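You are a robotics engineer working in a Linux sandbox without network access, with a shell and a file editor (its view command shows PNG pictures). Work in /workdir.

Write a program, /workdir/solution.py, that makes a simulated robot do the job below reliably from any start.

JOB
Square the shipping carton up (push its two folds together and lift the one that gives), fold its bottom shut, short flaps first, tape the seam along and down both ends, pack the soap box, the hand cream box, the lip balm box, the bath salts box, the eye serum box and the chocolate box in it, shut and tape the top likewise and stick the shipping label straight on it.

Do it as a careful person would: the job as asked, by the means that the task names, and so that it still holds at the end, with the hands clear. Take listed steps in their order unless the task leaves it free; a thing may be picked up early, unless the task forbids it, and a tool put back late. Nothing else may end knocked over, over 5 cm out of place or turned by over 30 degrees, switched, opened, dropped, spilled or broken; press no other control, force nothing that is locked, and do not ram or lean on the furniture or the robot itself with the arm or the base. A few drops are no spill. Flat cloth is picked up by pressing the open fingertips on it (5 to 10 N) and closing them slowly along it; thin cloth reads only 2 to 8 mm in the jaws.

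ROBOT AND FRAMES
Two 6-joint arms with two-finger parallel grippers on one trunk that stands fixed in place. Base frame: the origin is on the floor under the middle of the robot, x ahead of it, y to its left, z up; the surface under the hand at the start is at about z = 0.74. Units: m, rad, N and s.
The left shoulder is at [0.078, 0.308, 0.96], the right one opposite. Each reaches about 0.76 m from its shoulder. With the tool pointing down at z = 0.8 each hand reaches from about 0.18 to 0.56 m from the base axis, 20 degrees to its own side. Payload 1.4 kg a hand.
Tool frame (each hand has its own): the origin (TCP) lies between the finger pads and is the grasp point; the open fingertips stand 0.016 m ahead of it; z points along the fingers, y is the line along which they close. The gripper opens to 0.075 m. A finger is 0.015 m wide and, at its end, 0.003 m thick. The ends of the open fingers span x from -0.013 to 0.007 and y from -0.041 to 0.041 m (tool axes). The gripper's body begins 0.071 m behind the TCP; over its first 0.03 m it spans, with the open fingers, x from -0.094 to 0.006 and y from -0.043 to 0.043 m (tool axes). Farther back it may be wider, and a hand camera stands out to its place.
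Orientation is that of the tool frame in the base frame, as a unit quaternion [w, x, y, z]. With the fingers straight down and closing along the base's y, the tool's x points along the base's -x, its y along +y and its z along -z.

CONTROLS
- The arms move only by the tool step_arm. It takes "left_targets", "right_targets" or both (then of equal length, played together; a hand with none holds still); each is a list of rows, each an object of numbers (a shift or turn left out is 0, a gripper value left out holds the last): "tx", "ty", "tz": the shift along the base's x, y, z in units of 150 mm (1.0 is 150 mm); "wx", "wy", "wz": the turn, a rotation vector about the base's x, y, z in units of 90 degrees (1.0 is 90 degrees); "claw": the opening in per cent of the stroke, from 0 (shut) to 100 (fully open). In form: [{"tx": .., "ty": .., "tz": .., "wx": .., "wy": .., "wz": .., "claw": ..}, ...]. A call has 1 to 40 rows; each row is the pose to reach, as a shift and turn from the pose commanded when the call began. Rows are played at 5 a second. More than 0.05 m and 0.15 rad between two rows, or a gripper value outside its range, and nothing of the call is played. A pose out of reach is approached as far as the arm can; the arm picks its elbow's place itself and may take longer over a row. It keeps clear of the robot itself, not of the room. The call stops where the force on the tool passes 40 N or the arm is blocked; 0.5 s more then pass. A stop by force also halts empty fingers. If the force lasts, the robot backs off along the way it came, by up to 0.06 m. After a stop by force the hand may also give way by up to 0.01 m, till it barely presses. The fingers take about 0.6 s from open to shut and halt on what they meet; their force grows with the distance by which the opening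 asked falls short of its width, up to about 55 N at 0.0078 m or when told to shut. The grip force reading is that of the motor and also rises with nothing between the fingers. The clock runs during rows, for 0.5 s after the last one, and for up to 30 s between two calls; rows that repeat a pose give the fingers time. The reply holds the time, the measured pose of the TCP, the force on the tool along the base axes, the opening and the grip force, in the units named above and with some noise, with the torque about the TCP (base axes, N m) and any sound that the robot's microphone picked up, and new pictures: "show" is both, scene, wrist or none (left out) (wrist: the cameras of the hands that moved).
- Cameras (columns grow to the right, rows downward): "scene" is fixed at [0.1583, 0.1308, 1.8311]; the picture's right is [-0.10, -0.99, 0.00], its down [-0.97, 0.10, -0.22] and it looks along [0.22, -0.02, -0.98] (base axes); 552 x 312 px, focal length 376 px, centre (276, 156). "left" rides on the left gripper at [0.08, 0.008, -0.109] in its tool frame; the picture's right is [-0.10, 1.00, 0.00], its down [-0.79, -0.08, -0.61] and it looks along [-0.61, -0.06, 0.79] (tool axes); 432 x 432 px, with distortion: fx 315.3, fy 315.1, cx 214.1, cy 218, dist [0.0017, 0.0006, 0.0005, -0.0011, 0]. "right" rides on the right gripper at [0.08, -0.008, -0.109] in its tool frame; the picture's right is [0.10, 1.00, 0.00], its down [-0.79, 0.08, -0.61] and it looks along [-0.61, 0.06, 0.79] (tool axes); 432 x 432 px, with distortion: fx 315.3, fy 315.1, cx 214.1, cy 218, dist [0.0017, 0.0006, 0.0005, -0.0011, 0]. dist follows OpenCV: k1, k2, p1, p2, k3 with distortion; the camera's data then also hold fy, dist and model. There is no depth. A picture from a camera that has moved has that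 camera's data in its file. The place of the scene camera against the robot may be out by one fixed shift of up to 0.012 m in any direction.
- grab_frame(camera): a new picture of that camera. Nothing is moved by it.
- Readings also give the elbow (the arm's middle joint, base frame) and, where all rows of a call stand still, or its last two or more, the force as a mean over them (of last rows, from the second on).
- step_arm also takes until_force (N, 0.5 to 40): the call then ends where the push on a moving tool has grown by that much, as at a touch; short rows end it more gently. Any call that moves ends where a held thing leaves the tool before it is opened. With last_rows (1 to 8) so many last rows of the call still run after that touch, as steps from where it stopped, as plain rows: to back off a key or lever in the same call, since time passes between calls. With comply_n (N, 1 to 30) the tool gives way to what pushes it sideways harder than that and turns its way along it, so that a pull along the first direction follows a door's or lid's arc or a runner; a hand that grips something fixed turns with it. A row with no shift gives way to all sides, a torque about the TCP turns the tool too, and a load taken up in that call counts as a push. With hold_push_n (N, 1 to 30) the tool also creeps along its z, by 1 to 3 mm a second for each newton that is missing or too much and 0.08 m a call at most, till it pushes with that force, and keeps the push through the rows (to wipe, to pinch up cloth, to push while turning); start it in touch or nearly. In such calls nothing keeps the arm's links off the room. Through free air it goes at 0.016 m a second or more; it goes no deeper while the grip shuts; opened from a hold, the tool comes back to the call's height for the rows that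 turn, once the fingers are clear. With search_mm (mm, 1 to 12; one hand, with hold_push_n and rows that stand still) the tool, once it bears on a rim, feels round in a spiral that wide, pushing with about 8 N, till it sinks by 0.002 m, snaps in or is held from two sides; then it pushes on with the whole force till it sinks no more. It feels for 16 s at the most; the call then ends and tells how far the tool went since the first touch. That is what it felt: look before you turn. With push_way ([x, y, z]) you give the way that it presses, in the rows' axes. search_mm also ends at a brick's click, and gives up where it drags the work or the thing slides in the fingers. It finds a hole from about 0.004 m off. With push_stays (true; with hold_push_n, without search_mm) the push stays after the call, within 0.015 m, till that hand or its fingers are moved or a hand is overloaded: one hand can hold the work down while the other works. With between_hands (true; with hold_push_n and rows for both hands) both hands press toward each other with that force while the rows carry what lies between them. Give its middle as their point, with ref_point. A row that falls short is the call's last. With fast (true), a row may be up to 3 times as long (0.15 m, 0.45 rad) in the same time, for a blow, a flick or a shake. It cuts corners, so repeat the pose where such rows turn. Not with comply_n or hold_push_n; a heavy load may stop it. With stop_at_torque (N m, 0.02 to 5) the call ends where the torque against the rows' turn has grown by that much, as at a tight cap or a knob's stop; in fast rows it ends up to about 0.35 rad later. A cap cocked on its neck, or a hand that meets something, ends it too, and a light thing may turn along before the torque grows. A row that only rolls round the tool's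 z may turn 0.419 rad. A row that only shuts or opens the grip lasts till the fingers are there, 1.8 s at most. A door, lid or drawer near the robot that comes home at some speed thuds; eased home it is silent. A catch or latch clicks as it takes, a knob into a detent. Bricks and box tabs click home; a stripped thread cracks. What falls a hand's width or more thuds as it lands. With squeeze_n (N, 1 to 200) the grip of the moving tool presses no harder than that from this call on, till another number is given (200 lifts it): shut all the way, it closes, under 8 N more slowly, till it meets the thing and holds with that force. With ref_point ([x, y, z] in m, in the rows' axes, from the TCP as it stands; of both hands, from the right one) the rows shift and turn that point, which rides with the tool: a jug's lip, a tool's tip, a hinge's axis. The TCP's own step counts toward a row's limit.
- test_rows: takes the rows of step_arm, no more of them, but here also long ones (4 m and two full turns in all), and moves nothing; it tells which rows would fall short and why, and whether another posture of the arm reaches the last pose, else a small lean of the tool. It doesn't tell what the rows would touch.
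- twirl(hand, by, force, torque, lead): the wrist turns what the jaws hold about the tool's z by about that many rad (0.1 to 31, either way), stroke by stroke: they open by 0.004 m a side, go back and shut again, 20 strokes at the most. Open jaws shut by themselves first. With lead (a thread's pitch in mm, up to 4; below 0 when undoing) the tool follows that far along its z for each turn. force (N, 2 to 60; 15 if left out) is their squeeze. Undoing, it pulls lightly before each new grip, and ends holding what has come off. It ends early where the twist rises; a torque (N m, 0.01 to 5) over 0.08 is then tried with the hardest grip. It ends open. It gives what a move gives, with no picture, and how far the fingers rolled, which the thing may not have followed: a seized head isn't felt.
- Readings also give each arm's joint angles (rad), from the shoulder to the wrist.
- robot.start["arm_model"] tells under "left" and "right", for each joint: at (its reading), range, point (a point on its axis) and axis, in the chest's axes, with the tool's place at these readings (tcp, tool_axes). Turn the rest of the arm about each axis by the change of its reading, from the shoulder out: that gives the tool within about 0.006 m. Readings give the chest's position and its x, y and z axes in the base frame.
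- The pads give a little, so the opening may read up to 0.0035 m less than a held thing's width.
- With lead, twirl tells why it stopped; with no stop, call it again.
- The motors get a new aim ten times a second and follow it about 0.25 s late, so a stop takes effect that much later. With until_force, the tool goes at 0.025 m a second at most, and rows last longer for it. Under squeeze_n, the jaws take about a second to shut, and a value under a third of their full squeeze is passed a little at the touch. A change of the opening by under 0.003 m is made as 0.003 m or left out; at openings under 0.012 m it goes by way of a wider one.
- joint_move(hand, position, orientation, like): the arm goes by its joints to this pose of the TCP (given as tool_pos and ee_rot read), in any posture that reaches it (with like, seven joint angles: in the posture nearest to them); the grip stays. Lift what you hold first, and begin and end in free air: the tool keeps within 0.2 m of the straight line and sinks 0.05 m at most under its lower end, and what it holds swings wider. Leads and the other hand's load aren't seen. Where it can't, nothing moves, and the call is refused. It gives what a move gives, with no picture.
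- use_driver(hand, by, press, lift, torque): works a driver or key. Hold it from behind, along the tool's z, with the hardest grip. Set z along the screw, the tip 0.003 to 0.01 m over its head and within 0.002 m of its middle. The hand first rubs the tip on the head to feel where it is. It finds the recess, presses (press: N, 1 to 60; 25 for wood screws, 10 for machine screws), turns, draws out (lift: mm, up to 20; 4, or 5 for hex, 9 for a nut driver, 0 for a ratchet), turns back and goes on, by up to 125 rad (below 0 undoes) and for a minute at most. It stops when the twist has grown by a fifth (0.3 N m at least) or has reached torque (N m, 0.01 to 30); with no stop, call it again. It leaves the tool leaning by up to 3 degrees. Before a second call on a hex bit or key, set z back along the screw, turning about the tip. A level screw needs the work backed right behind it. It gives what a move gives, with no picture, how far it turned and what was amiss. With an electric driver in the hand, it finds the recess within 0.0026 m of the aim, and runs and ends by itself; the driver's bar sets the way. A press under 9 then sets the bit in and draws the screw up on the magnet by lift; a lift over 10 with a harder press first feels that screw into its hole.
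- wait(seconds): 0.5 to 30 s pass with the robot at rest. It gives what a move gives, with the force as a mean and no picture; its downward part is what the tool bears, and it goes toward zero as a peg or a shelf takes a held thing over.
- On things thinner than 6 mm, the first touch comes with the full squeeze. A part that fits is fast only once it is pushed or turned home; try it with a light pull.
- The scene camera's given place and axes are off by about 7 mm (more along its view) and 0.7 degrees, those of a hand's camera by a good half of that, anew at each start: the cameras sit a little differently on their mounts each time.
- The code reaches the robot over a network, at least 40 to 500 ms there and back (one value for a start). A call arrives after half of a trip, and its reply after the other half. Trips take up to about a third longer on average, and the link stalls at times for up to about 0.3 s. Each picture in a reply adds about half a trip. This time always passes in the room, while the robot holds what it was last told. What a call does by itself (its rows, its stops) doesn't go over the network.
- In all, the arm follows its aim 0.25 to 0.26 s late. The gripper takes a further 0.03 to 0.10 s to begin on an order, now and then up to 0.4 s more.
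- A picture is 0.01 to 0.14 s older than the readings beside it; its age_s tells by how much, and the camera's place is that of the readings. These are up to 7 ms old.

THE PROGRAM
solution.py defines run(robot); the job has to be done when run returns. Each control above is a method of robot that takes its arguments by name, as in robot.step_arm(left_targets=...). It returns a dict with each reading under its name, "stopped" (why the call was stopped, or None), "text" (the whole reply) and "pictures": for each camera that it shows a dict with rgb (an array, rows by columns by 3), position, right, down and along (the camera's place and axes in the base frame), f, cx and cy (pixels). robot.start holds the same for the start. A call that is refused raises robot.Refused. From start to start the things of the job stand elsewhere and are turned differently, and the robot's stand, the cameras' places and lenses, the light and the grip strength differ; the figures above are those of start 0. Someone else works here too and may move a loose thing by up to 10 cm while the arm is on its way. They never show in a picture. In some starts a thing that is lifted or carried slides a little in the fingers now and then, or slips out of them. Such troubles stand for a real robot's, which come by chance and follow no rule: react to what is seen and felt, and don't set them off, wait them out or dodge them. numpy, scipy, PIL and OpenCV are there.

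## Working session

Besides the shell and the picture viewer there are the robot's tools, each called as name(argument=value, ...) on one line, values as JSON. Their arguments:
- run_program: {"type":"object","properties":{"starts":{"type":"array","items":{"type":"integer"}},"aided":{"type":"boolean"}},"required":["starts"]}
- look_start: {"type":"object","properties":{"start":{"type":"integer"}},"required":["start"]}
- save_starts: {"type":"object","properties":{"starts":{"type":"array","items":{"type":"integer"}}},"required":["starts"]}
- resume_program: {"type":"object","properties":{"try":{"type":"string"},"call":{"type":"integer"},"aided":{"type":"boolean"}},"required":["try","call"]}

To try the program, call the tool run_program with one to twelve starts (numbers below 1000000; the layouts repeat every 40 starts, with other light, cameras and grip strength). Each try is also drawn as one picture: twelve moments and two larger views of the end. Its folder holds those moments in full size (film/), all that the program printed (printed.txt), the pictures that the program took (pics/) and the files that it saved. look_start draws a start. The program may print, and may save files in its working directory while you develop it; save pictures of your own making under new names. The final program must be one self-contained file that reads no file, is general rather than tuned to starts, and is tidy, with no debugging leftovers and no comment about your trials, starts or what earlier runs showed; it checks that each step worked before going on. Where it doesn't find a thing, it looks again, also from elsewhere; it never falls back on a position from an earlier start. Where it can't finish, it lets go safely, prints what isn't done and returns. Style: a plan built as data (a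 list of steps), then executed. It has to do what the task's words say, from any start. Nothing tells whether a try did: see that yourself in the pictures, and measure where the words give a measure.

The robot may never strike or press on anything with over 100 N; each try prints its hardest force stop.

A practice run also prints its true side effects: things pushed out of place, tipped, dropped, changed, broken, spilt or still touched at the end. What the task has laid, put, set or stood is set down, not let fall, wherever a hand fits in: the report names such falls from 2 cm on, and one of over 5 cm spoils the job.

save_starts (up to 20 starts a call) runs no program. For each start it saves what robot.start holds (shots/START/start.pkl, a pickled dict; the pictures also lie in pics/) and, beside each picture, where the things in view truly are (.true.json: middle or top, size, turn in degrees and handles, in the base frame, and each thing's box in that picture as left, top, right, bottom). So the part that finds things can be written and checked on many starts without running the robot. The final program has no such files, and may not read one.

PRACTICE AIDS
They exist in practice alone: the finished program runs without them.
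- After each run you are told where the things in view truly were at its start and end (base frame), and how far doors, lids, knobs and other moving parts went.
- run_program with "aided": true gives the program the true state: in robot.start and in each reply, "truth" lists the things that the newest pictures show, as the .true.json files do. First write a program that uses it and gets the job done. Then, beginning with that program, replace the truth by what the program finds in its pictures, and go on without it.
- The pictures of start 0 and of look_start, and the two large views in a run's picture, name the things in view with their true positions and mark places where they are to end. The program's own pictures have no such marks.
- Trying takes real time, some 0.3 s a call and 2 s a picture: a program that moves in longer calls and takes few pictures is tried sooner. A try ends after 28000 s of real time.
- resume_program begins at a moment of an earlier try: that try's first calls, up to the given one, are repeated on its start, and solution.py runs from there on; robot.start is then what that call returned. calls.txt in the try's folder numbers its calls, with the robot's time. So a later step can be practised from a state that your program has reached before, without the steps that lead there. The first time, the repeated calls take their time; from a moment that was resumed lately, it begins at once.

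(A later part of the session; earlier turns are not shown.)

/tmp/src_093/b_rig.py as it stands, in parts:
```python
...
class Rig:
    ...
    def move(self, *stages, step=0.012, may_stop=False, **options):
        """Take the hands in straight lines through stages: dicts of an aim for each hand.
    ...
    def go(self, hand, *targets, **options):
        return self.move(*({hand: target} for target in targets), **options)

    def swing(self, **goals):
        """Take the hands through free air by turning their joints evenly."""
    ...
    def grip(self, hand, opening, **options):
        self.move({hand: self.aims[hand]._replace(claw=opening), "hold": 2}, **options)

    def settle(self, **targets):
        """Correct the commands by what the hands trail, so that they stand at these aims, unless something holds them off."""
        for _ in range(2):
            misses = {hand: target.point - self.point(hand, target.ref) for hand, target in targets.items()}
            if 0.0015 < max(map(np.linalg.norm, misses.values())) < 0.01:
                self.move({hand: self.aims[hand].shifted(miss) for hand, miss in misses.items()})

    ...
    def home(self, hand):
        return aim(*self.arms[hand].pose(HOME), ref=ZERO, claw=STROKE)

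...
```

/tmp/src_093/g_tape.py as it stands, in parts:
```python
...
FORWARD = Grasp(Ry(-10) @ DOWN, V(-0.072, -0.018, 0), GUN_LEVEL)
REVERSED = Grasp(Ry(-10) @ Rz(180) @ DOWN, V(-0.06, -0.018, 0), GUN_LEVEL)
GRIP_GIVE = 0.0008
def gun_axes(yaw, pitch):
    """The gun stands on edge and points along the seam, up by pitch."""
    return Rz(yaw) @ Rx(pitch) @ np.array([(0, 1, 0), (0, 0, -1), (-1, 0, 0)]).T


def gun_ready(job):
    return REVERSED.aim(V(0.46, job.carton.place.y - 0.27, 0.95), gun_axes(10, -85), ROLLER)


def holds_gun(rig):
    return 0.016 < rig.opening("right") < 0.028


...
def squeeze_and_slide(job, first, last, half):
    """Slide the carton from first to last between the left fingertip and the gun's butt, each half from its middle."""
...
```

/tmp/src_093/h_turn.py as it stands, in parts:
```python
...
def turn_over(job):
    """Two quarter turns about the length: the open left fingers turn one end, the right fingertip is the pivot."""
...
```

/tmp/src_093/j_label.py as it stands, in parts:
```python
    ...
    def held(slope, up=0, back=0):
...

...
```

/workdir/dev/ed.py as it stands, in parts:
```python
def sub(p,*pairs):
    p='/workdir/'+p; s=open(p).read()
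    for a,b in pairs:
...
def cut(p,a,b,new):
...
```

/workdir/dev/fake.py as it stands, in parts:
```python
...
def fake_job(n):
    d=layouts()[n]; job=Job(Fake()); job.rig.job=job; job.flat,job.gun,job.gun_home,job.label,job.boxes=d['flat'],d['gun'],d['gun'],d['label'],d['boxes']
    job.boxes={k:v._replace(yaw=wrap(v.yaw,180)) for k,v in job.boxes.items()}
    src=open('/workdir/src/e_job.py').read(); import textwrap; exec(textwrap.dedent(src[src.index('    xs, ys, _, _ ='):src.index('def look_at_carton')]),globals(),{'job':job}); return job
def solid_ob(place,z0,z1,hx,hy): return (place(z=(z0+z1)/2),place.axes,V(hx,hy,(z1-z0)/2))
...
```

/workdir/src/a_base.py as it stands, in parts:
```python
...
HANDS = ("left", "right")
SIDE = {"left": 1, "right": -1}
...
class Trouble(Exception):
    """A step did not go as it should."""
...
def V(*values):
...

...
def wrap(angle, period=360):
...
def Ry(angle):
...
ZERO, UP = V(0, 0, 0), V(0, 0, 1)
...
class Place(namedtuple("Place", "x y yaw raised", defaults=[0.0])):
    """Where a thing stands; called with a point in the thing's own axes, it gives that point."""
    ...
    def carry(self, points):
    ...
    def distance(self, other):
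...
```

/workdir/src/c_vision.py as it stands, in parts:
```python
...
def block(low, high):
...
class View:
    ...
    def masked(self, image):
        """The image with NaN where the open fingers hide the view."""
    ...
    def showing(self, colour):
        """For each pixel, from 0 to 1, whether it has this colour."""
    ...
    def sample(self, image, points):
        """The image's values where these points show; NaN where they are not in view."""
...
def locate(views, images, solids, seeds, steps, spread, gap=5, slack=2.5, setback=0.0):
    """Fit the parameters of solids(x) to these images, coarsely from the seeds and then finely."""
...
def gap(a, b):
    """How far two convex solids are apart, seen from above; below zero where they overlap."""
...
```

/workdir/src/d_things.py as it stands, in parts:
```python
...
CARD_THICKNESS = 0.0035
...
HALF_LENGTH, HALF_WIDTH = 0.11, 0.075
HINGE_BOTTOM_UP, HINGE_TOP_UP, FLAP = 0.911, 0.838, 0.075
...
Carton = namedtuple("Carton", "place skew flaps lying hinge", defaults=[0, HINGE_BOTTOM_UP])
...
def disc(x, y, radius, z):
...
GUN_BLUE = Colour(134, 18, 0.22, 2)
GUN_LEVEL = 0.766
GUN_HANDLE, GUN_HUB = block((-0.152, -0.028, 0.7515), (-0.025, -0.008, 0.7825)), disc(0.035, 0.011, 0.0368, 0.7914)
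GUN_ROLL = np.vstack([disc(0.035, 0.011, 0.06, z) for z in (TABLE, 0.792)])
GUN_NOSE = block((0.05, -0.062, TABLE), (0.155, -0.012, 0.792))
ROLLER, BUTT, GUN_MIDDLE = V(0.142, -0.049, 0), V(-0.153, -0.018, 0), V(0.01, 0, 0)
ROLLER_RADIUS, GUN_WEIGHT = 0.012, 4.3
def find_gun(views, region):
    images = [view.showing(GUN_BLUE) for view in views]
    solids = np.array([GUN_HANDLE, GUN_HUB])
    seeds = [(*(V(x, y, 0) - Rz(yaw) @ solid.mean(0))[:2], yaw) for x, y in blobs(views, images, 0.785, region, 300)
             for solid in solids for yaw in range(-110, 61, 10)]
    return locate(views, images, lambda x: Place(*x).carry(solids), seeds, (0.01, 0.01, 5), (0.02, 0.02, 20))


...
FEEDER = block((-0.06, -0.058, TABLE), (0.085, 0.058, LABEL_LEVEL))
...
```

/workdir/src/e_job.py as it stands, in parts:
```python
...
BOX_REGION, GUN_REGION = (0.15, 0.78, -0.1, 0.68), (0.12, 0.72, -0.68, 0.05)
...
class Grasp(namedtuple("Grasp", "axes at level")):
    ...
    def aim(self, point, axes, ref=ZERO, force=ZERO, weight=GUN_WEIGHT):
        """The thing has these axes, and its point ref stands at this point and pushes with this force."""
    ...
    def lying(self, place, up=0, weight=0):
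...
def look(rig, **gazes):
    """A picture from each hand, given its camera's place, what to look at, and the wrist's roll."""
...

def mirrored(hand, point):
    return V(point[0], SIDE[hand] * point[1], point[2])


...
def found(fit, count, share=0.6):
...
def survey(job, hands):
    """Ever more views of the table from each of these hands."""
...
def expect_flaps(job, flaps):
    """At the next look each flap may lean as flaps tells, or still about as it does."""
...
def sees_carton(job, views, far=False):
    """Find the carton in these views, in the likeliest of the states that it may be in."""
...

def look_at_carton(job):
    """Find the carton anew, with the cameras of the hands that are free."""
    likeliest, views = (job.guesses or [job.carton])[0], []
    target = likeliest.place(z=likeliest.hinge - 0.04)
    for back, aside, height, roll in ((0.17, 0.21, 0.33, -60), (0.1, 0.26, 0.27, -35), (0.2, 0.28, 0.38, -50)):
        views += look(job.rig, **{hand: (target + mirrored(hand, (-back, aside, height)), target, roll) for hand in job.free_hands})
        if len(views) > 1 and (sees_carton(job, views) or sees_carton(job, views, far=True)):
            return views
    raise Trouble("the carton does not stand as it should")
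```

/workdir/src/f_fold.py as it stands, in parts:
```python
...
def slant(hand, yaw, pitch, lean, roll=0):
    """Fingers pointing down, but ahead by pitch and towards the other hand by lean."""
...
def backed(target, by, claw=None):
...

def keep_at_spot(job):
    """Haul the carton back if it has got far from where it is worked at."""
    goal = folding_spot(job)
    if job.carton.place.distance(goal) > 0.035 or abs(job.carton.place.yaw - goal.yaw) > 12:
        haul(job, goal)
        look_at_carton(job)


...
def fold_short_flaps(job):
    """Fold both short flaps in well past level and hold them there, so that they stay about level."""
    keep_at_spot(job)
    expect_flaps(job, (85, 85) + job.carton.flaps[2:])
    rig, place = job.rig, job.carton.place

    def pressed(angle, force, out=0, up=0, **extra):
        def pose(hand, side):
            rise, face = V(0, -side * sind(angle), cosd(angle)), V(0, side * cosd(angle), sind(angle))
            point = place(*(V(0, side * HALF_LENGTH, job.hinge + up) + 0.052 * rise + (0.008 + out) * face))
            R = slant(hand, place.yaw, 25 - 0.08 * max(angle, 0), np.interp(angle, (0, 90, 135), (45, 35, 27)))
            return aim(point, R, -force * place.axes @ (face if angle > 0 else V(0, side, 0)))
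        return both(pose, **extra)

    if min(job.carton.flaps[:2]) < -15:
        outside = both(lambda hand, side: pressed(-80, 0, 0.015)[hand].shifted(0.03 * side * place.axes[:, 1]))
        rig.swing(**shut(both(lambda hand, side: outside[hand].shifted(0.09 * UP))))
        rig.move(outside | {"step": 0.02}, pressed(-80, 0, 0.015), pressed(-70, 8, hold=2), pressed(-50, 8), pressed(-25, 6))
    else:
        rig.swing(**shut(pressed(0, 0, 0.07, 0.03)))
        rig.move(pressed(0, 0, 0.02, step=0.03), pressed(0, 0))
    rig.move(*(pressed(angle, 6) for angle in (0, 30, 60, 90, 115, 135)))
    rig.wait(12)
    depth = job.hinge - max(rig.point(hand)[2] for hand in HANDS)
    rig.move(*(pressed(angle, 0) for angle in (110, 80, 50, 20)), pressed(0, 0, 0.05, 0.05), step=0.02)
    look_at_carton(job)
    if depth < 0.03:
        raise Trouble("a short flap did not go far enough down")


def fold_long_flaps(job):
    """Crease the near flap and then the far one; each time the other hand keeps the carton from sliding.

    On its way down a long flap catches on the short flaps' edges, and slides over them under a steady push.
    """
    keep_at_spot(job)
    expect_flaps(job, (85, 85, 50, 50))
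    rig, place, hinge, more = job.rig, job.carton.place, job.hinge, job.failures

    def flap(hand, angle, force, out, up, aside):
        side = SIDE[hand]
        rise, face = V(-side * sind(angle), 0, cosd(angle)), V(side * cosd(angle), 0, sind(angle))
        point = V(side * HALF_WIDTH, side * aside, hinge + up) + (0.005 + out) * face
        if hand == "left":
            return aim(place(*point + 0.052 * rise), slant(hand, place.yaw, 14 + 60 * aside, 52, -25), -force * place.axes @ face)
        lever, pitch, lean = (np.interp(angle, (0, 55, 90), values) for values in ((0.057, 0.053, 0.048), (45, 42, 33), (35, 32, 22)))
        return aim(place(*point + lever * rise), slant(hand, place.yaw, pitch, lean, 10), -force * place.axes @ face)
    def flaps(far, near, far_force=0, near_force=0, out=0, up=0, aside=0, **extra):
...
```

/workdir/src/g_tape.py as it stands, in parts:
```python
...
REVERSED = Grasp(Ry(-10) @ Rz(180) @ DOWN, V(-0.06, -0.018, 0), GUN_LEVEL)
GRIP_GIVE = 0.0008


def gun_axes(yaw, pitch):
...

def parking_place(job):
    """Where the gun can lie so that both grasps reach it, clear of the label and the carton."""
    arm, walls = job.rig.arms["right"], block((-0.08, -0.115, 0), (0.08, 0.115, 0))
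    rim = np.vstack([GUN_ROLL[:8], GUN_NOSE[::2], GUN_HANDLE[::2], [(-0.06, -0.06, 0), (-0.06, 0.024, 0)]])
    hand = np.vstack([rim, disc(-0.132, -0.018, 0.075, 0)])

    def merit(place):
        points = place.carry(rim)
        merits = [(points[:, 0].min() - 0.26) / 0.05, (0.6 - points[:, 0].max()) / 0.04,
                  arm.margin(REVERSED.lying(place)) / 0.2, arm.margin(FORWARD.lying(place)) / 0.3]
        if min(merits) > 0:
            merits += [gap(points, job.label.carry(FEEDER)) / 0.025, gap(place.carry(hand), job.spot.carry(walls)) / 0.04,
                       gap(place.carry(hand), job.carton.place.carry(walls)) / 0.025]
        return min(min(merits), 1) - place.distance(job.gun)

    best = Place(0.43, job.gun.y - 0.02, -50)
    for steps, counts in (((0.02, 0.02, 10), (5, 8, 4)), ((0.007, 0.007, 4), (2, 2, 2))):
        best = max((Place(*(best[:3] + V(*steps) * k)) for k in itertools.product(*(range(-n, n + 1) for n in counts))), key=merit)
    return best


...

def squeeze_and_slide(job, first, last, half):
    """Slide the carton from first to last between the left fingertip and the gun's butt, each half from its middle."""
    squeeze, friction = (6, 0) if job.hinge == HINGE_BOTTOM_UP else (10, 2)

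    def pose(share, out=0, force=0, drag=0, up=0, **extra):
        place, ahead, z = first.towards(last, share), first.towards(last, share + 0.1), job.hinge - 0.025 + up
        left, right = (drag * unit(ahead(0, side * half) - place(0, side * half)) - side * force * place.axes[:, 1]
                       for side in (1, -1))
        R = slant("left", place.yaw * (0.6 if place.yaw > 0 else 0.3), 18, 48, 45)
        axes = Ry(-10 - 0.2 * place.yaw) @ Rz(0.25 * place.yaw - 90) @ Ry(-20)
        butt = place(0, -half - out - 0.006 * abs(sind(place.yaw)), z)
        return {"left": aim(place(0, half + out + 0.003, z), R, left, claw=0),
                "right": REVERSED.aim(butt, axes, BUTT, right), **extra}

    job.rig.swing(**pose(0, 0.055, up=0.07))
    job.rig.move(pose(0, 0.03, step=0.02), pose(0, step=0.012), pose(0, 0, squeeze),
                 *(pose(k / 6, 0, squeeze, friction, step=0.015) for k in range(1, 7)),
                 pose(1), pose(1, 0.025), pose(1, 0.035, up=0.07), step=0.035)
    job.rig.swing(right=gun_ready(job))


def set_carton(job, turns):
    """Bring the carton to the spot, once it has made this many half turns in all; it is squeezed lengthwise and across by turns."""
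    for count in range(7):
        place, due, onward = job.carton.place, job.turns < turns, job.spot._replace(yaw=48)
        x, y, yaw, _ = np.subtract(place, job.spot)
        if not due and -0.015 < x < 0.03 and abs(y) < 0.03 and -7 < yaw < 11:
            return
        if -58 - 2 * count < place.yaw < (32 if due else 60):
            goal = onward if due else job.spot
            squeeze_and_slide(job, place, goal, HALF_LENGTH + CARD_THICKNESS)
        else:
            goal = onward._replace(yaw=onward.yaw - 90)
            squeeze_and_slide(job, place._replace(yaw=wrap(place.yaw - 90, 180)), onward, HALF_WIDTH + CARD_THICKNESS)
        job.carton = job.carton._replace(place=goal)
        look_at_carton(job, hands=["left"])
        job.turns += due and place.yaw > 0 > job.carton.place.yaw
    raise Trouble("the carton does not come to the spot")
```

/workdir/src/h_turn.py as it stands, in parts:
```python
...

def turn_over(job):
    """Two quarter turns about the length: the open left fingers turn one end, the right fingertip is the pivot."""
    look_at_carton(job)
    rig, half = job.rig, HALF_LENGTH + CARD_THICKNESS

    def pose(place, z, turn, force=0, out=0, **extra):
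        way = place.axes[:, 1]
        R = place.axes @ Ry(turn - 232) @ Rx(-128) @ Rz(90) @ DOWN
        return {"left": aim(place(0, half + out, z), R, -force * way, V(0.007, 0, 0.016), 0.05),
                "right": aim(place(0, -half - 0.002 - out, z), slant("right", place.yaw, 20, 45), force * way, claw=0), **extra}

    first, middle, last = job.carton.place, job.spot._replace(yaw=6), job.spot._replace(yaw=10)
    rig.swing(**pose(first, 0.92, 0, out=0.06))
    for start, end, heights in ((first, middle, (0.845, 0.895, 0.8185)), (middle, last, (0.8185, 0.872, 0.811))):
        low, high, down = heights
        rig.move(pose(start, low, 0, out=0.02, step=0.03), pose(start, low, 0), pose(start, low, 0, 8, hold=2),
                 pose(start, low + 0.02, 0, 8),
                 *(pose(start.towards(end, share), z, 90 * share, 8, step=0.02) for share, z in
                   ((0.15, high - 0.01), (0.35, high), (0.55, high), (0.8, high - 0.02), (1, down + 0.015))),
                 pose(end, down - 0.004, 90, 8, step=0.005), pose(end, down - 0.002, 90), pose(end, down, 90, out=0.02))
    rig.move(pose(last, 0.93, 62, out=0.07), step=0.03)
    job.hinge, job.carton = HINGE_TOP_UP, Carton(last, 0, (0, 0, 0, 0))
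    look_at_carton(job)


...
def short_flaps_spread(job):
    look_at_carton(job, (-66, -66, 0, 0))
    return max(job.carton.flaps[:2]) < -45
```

```bash
cd /workdir; cat > /tmp/e1.py <<'EOF'
exec(open('/workdir/dev/ed.py').read())
cut('src/g_tape.py','def parking_place','def squeeze_and_slide','''def gun_room(job, place, grasp):
    """How well the gun at this place can be taken with this grasp: 1 is amply, below 0 not at all."""
    walls, parts = block((-0.08, -0.115, 0), (0.08, 0.115, 0)), [place.carry(part) for part in (GUN_ROLL, GUN_NOSE, GUN_HANDLE)]
    xs = np.vstack(parts)[:, 0]
    rooms = [(xs.min() - 0.255) / 0.05, (0.605 - xs.max()) / 0.04, job.rig.arms["right"].margin(grasp.lying(place)) / 0.2]
    if min(rooms) > 0:
        rooms += [gap(part, job.label.carry(FEEDER)) / 0.025 for part in parts]
        rooms += [gap(part, carton.carry(walls)) / room for part in parts + [place.carry(WRIST_OVER_BUTT)]
                  for carton, room in ((job.spot, 0.04), (job.carton.place, 0.025))]
    return min(*rooms, 1)


def parking_place(job):
    """Where the gun can lie so that both grasps reach it, clear of the label and the carton."""
    def merit(place):
        return (min(gun_room(job, place, REVERSED), job.rig.arms["right"].margin(FORWARD.lying(place)) / 0.3)
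                - place.distance(job.gun))

    best = Place(0.43, job.gun.y - 0.02, -50)
    for steps, counts in (((0.02, 0.02, 10), (5, 8, 4)), ((0.007, 0.007, 4), (2, 2, 2))):
        best = max((Place(*(best[:3] + V(*steps) * k)) for k in itertools.product(*(range(-n, n + 1) for n in counts))), key=merit)
    return best


def look_at_gun(job):
    """Find the gun anew: where it was last, or else anywhere on its side of the table."""
    def sees_gun(views):
        fit = find_gun(views, GUN_REGION)
        if found(fit, 50):
            job.gun = Place(*fit.x[:2], wrap(fit.x[2]))
            return True
        return False

    for _ in range(3):
        old, views = job.gun, []
        target = old(-0.035, 0, GUN_LEVEL)
        if not (any(sees_gun(views := views + look(job.rig, right=(target + V(*eye), target)))
                    for eye in ((-0.15, 0, 0.3), (-0.2, -0.08, 0.36)))
                or any(sees_gun(views["right"]) for views in survey(job, ["right"]))):
            break
        if job.gun.distance(old) < 0.04:
            return
    raise Trouble("the tape gun is not to be seen")


def check_gun(job):
    """Make sure that the gun still sits in the fingers as it was taken."""
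    if not holds_gun(job.rig):
        raise Trouble("the gun slipped out")
    look_at_grasp(job, "right", GUN_HANDLE - GUN_LEVEL * UP, lambda view: view.showing(GUN_BLUE))


def pick_gun(job, grasp):
    rig, target = job.rig, grasp.lying(job.gun)
    rig.swing(right=backed(target, 0.13, 0.06))
    rig.move({"right": backed(target, 0.04), "step": 0.025}, {"right": target})
    rig.settle(right=target)
    rig.grip("right", 0)
    if not holds_gun(rig):
        rig.grip("right", 0.06)
        raise Trouble("the gun's handle is not between the fingers")
    job.held["right"], job.gun_home = grasp, job.gun_home or job.gun
    rig.go("right", *(grasp.lying(job.gun, up, GUN_WEIGHT) for up in (0.005, 0.04)))


def lay_gun(job, place):
    check_gun(job)
    rig, grasp = job.rig, job.held["right"]
    rig.move({"right": grasp.lying(place, 0.03, GUN_WEIGHT), "step": 0.025},
             {"right": grasp.lying(place, 0.002, GUN_WEIGHT)}, {"right": grasp.lying(place)}, step=0.006)
    rig.grip("right", 0.06)
    job.gun = place
    del job.held["right"]
    rig.go("right", backed(grasp.lying(place), 0.13), step=0.025)


def move_gun(job, place):
    """Carry the lying gun over to this place."""
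    margin = job.rig.arms["right"].margin
    grasp = max((FORWARD, REVERSED), key=lambda grasp: min(0, *(margin(grasp.lying(at)) for at in (job.gun, place))))
    pick_gun(job, grasp)
    job.rig.go("right", *(grasp.lying(at, 0.1, GUN_WEIGHT) for at in (job.gun, place)), step=0.02)
    lay_gun(job, place)


def take_gun(job):
    """Take the gun in the grasp for taping; it has to be laid the right way round for that."""
    if "right" in job.held or not job.bare:
        return
    job.rig.swing(left=job.rig.home("left"))
    look_at_gun(job)
    if gun_room(job, job.gun, REVERSED) < 0.2:
        job.parking = parking_place(job)
        move_gun(job, job.parking)
        look_at_gun(job)
    job.parking = job.gun
    pick_gun(job, REVERSED)
    job.rig.go("right", REVERSED.lying(job.gun, 0.26, GUN_WEIGHT), step=0.025)
    job.rig.swing(right=gun_ready(job))


def park_gun(job):
    if "right" in job.held:
        job.rig.swing(right=gun_ready(job), left=job.rig.home("left"))
        job.rig.swing(right=REVERSED.lying(job.parking, 0.26, GUN_WEIGHT))
        lay_gun(job, job.parking)


def gun_is_back(job):
    look_at_gun(job)
    return job.gun.distance(job.gun_home) < 0.02 and abs(wrap(job.gun.yaw - job.gun_home.yaw)) < 12


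def restore_gun(job):
    if not gun_is_back(job):
        move_gun(job, job.gun_home)


# ---------------------------------------------------------------- taping

def tape_end(job):
    """Lay a strip up the right end and along the seam, while the left fingers hold flaps and carton down.

    Tape takes only near the seam's middle line and under a firm roller; it is heard as it comes off the roll.
    """
    if "right" not in job.bare:
        return
    check_gun(job)
    rig, place, top = job.rig, job.carton.place, job.hinge + CARD_THICKNESS
    wall, aside = -HALF_LENGTH - CARD_THICKNESS - ROLLER_RADIUS, 0

    def roller(y, z, pitch, along=0, down=0, **extra):
        point, force = place(aside, y + along * GRIP_GIVE, top + z), place.axes @ V(0, along, -down)
        return {"right": REVERSED.aim(point, gun_axes(place.yaw, pitch), ROLLER, force), **extra}

    def fingers(y, z, force=0, **extra):
        R = slant("left", place.yaw, 0, 35, -90)
        return {"left": aim(place(0, y, top + z), R, place.axes @ V(0, -force / 6, -force), claw=0.048), **extra}

    def heard(sound, *stages):
        rig.heard = ""
        rig.move(*stages)
        return sound in rig.heard

    rig.swing(**fingers(0.08, 0.075), **roller(wall - 0.05, 0.0, -55))
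    rig.move(fingers(0.05, 0.05), fingers(0.05, 0.002, 12), fingers(0.05, 0.002, 24, step=0.02),
             roller(wall - 0.025, -0.058, -40, step=0.02))
    for force, further in ((7, 0), (7.5, 0.009), (7.5, -0.018), (9, 0.009), (10, None)):
        if heard("rip", roller(wall - 0.003, -0.056, -40), roller(wall, -0.055, -40, force),
                 roller(wall, -0.036, -40, force, step=0.008)) or further is None:
            break
        lag = (place(aside) - rig.point("right", rig.aims["right"].ref)) @ place.axes[:, 0]
        aside += lag if abs(lag) > 0.005 and not aside else further
        rig.move(roller(wall - 0.015, -0.04, -40), roller(wall - 0.015, -0.058, -40))
    rig.move(roller(wall, -0.008, -40, force, step=0.008), roller(wall, 0, -44, 1))
    aside /= 2
    rig.move(roller(wall, 0.024, -75), roller(-0.122, 0.033, -104))
    for force, further in ((10.5, 0.008), (12, -0.016), (12, 0.008), (13, None)):
        if heard("rip", roller(-0.093, 0.028, -104, hold=1), roller(-0.09, 0.012, -104), roller(-0.088, 0.012, -104, 1, force),
                 roller(-0.045, 0.012, -102, 2, force)) or further is None:
            break
        rig.move(roller(-0.045, 0.012, -102), roller(-0.05, 0.028, -104))
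        aside += further
    if rig.point("right", rig.aims["right"].ref)[2] < top:
        rig.move(roller(wall - 0.03, -0.02, -90), step=0.03)
        raise Trouble("the roller did not get over the edge")
    expect_flaps(job, (90,) * 4)
    rig.move(fingers(0.06, 0.002), fingers(0.12, 0.01, step=0.03), fingers(0.29, 0.06, step=0.03))
    ends = [roller(0.085, 0.012, -102, 2, force, step=0.015), roller(0.1, 0.015, -95), roller(0.137, 0.014, -80, step=0.015)]
    for stages in (ends, [roller(0.139, -0.008, -75)], [roller(0.139, -0.018, -70)], [roller(0.139, -0.028, -65)]):
        if heard("snap", *stages):
            break
    rig.move(roller(0.148, 0.06, -85), roller(-0.1, 0.08, -90), step=0.03)
    rig.swing(right=gun_ready(job))
    look_at_carton(job)
    if min(job.carton.flaps[2:]) < 80:
        raise Trouble("the tape does not hold the flaps shut")
    job.bare.remove("right")


def tape_shows(job, views, points):
    """For each point on the seam's line, how much deeper the colour is there than on the card beside it."""
    def colour(view, across):
        return np.mean([view.sample(view.masked(view.saturation), job.carton.place.carry(points + V(x, 0, 0)))
                        for x in (-across, across)], 0)

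    return np.fmax.reduce([colour(view, 0.011) / colour(view, 0.05) for view in views])


def is_taped(job):
    """Look at both ends, and note those that lack tape down the wall or on their half of the seam."""
    views, job.bare = {hand: [] for hand in HANDS}, set(HANDS)
    for x, y, z in ((-0.04, 0.29, 0.2), (0.04, 0.27, 0.26), (-0.08, 0.3, 0.14)):
        place = job.carton.place
        gazes = {hand: (place(x, SIDE[hand] * y, job.hinge + z), place(0, SIDE[hand] * 0.06, job.hinge - 0.02), -60) for hand in HANDS}
        for hand, view in zip(HANDS, look(job.rig, **gazes)):
            views[hand].append(view)
        every = views["left"] + views["right"]
        if not sees_carton(job, every):
            continue
        for end in HANDS:
            wall = np.array([(0, SIDE[end] * (HALF_LENGTH + CARD_THICKNESS), job.hinge - z) for z in (0.014, 0.024, 0.034)])
            seam = np.array([(0, SIDE[end] * y, job.hinge + CARD_THICKNESS) for y in np.arange(0, 0.1, 0.015)])
            if np.r_[tape_shows(job, views[end], wall), tape_shows(job, every, seam)].min() > 1.25:
                job.bare.discard(end)
        if not job.bare:
            return True
    return False


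''')
cut('src/g_tape.py','def set_carton',None,'''def present_bare_end(job):
    """Bring the carton to the spot with an end that lacks tape to the right; it is squeezed lengthwise and across by turns."""
    for count in range(7):
        place, due, onward = job.carton.place, "right" not in job.bare, job.spot._replace(yaw=48)
        x, y, yaw, _ = np.subtract(place, job.spot)
        if not job.bare or not due and -0.015 < x < 0.03 and abs(y) < 0.03 and -7 < yaw < 11:
            return
        check_gun(job)
        lengthwise = -58 - 2 * count < place.yaw < (32 if due else 60)
        goal = (onward if due else job.spot) if lengthwise else onward._replace(yaw=onward.yaw - 90)
        job.guesses = [job.carton._replace(place=goal), job.carton]
        if lengthwise:
            squeeze_and_slide(job, place, goal, HALF_LENGTH + CARD_THICKNESS)
        else:
            squeeze_and_slide(job, place._replace(yaw=wrap(place.yaw - 90, 180)), onward, HALF_WIDTH + CARD_THICKNESS)
        look_at_carton(job)
        if not lengthwise and place.yaw > 0 > job.carton.place.yaw:
            job.bare = {other for end, other in zip(HANDS, HANDS[::-1]) if end in job.bare}
    raise Trouble("the carton does not come to the spot")


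''')
sub('src/g_tape.py',('GRIP_GIVE = 0.0008\n','GRIP_GIVE = 0.0008\nWRIST_OVER_BUTT = disc(-0.132, -0.018, 0.075, 0)\n'))
sub('src/d_things.py',('for solid in solids for yaw in range(-110, 61, 10)]','for solid in solids for yaw in range(-180, 180, 10)]'))
sub('src/e_job.py',('def mirrored(','''def look_at_grasp(job, hand, solid, shows):
    """See how the thing sits in the hand: it can slide between the pads, and pivot about them."""
    grasp, view, (p, R) = job.held[hand], job.rig.view(hand), job.rig.pose(hand)

    def slid(x):
        axes = grasp.axes @ Ry(x[2])
        return grasp._replace(axes=axes, at=grasp.at + axes @ V(x[0], 0, x[1]))

    def solids(x):
        return (solid[None] - slid(x).at) @ slid(x).axes @ R.T + p

    seeds = itertools.product((0, -0.02, 0.02), [0], (0, -20, 20))
    fit = locate([view], [shows(view)], solids, list(seeds), (0.005, 0.003, 4), (0.01, 0.005, 8), gap=4)
    return slid(fit.x) if found(fit, 40) else None


def mirrored('''))
sub('src/f_fold.py',('''    expect_flaps(job, (85, 85, 50, 50))
''','''    expect_flaps(job, (85, 85, 50, 50))
    job.bare = set(HANDS)
'''))
# turning over
sub('src/h_turn.py',('''    first, middle, last = job.carton.place, job.spot._replace(yaw=6), job.spot._replace(yaw=10)
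    rig.swing(**pose(first, 0.92, 0, out=0.06))
    for start, end, heights in ((first, middle, (0.845, 0.895, 0.8185)), (middle, last, (0.8185, 0.872, 0.811))):
''','''    carton, middle, last = job.carton, job.spot._replace(yaw=6), job.spot._replace(yaw=10)
    first = Place(*carton.place(PIVOT_OFF_MIDDLE * carton.lying)[:2], carton.place.yaw)
    quarters = [(first, middle, (0.845, 0.895, 0.8185)), (first if carton.lying else middle, last, (0.8185, 0.872, 0.811))]
    job.guesses = [Carton(last, 0, (0, 0, 0, 0), 0, HINGE_TOP_UP), carton,
                   carton._replace(place=Place(*middle(PIVOT_OFF_MIDDLE)[:2], middle.yaw), lying=-1)]
    rig.swing(**pose(first, 0.92, 0, out=0.06))
    for start, end, heights in quarters[abs(carton.lying):]:
'''),('''    job.hinge, job.carton = HINGE_TOP_UP, Carton(last, 0, (0, 0, 0, 0))
    look_at_carton(job)
''','''

def is_top_up(job):
    look_at_carton(job)
    return job.hinge == HINGE_TOP_UP
'''),('''    look_at_carton(job)
    rig, half = job.rig''','''    if is_top_up(job):
        return
    rig, half = job.rig'''),('def turn_over(job):','PIVOT_OFF_MIDDLE = 0.0185\n\n\ndef turn_over(job):'),
('''    rig, place = job.rig, job.carton.place

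    def pressed''','''    keep_at_spot(job)
    expect_flaps(job, (-66, -66, 0, 0))
    rig, place = job.rig, job.carton.place

    def pressed'''),('look_at_carton(job, (-66, -66, 0, 0))','look_at_carton(job)'))
EOF
python3 /tmp/e1.py; grep -n "folding_spot" src/*.py
```

```text
src/f_fold.py:37:def folding_spot(job):
src/f_fold.py:45:    rig, flat, goal = job.rig, job.flat, Place(0.425, folding_spot(job).y, 0)
src/f_fold.py:122:    place, goal = job.carton.place, folding_spot(job)
src/f_fold.py:155:    goal = folding_spot(job)
src/f_fold.py:163:    return not job.carton.lying and is_at(job, folding_spot(job))
```

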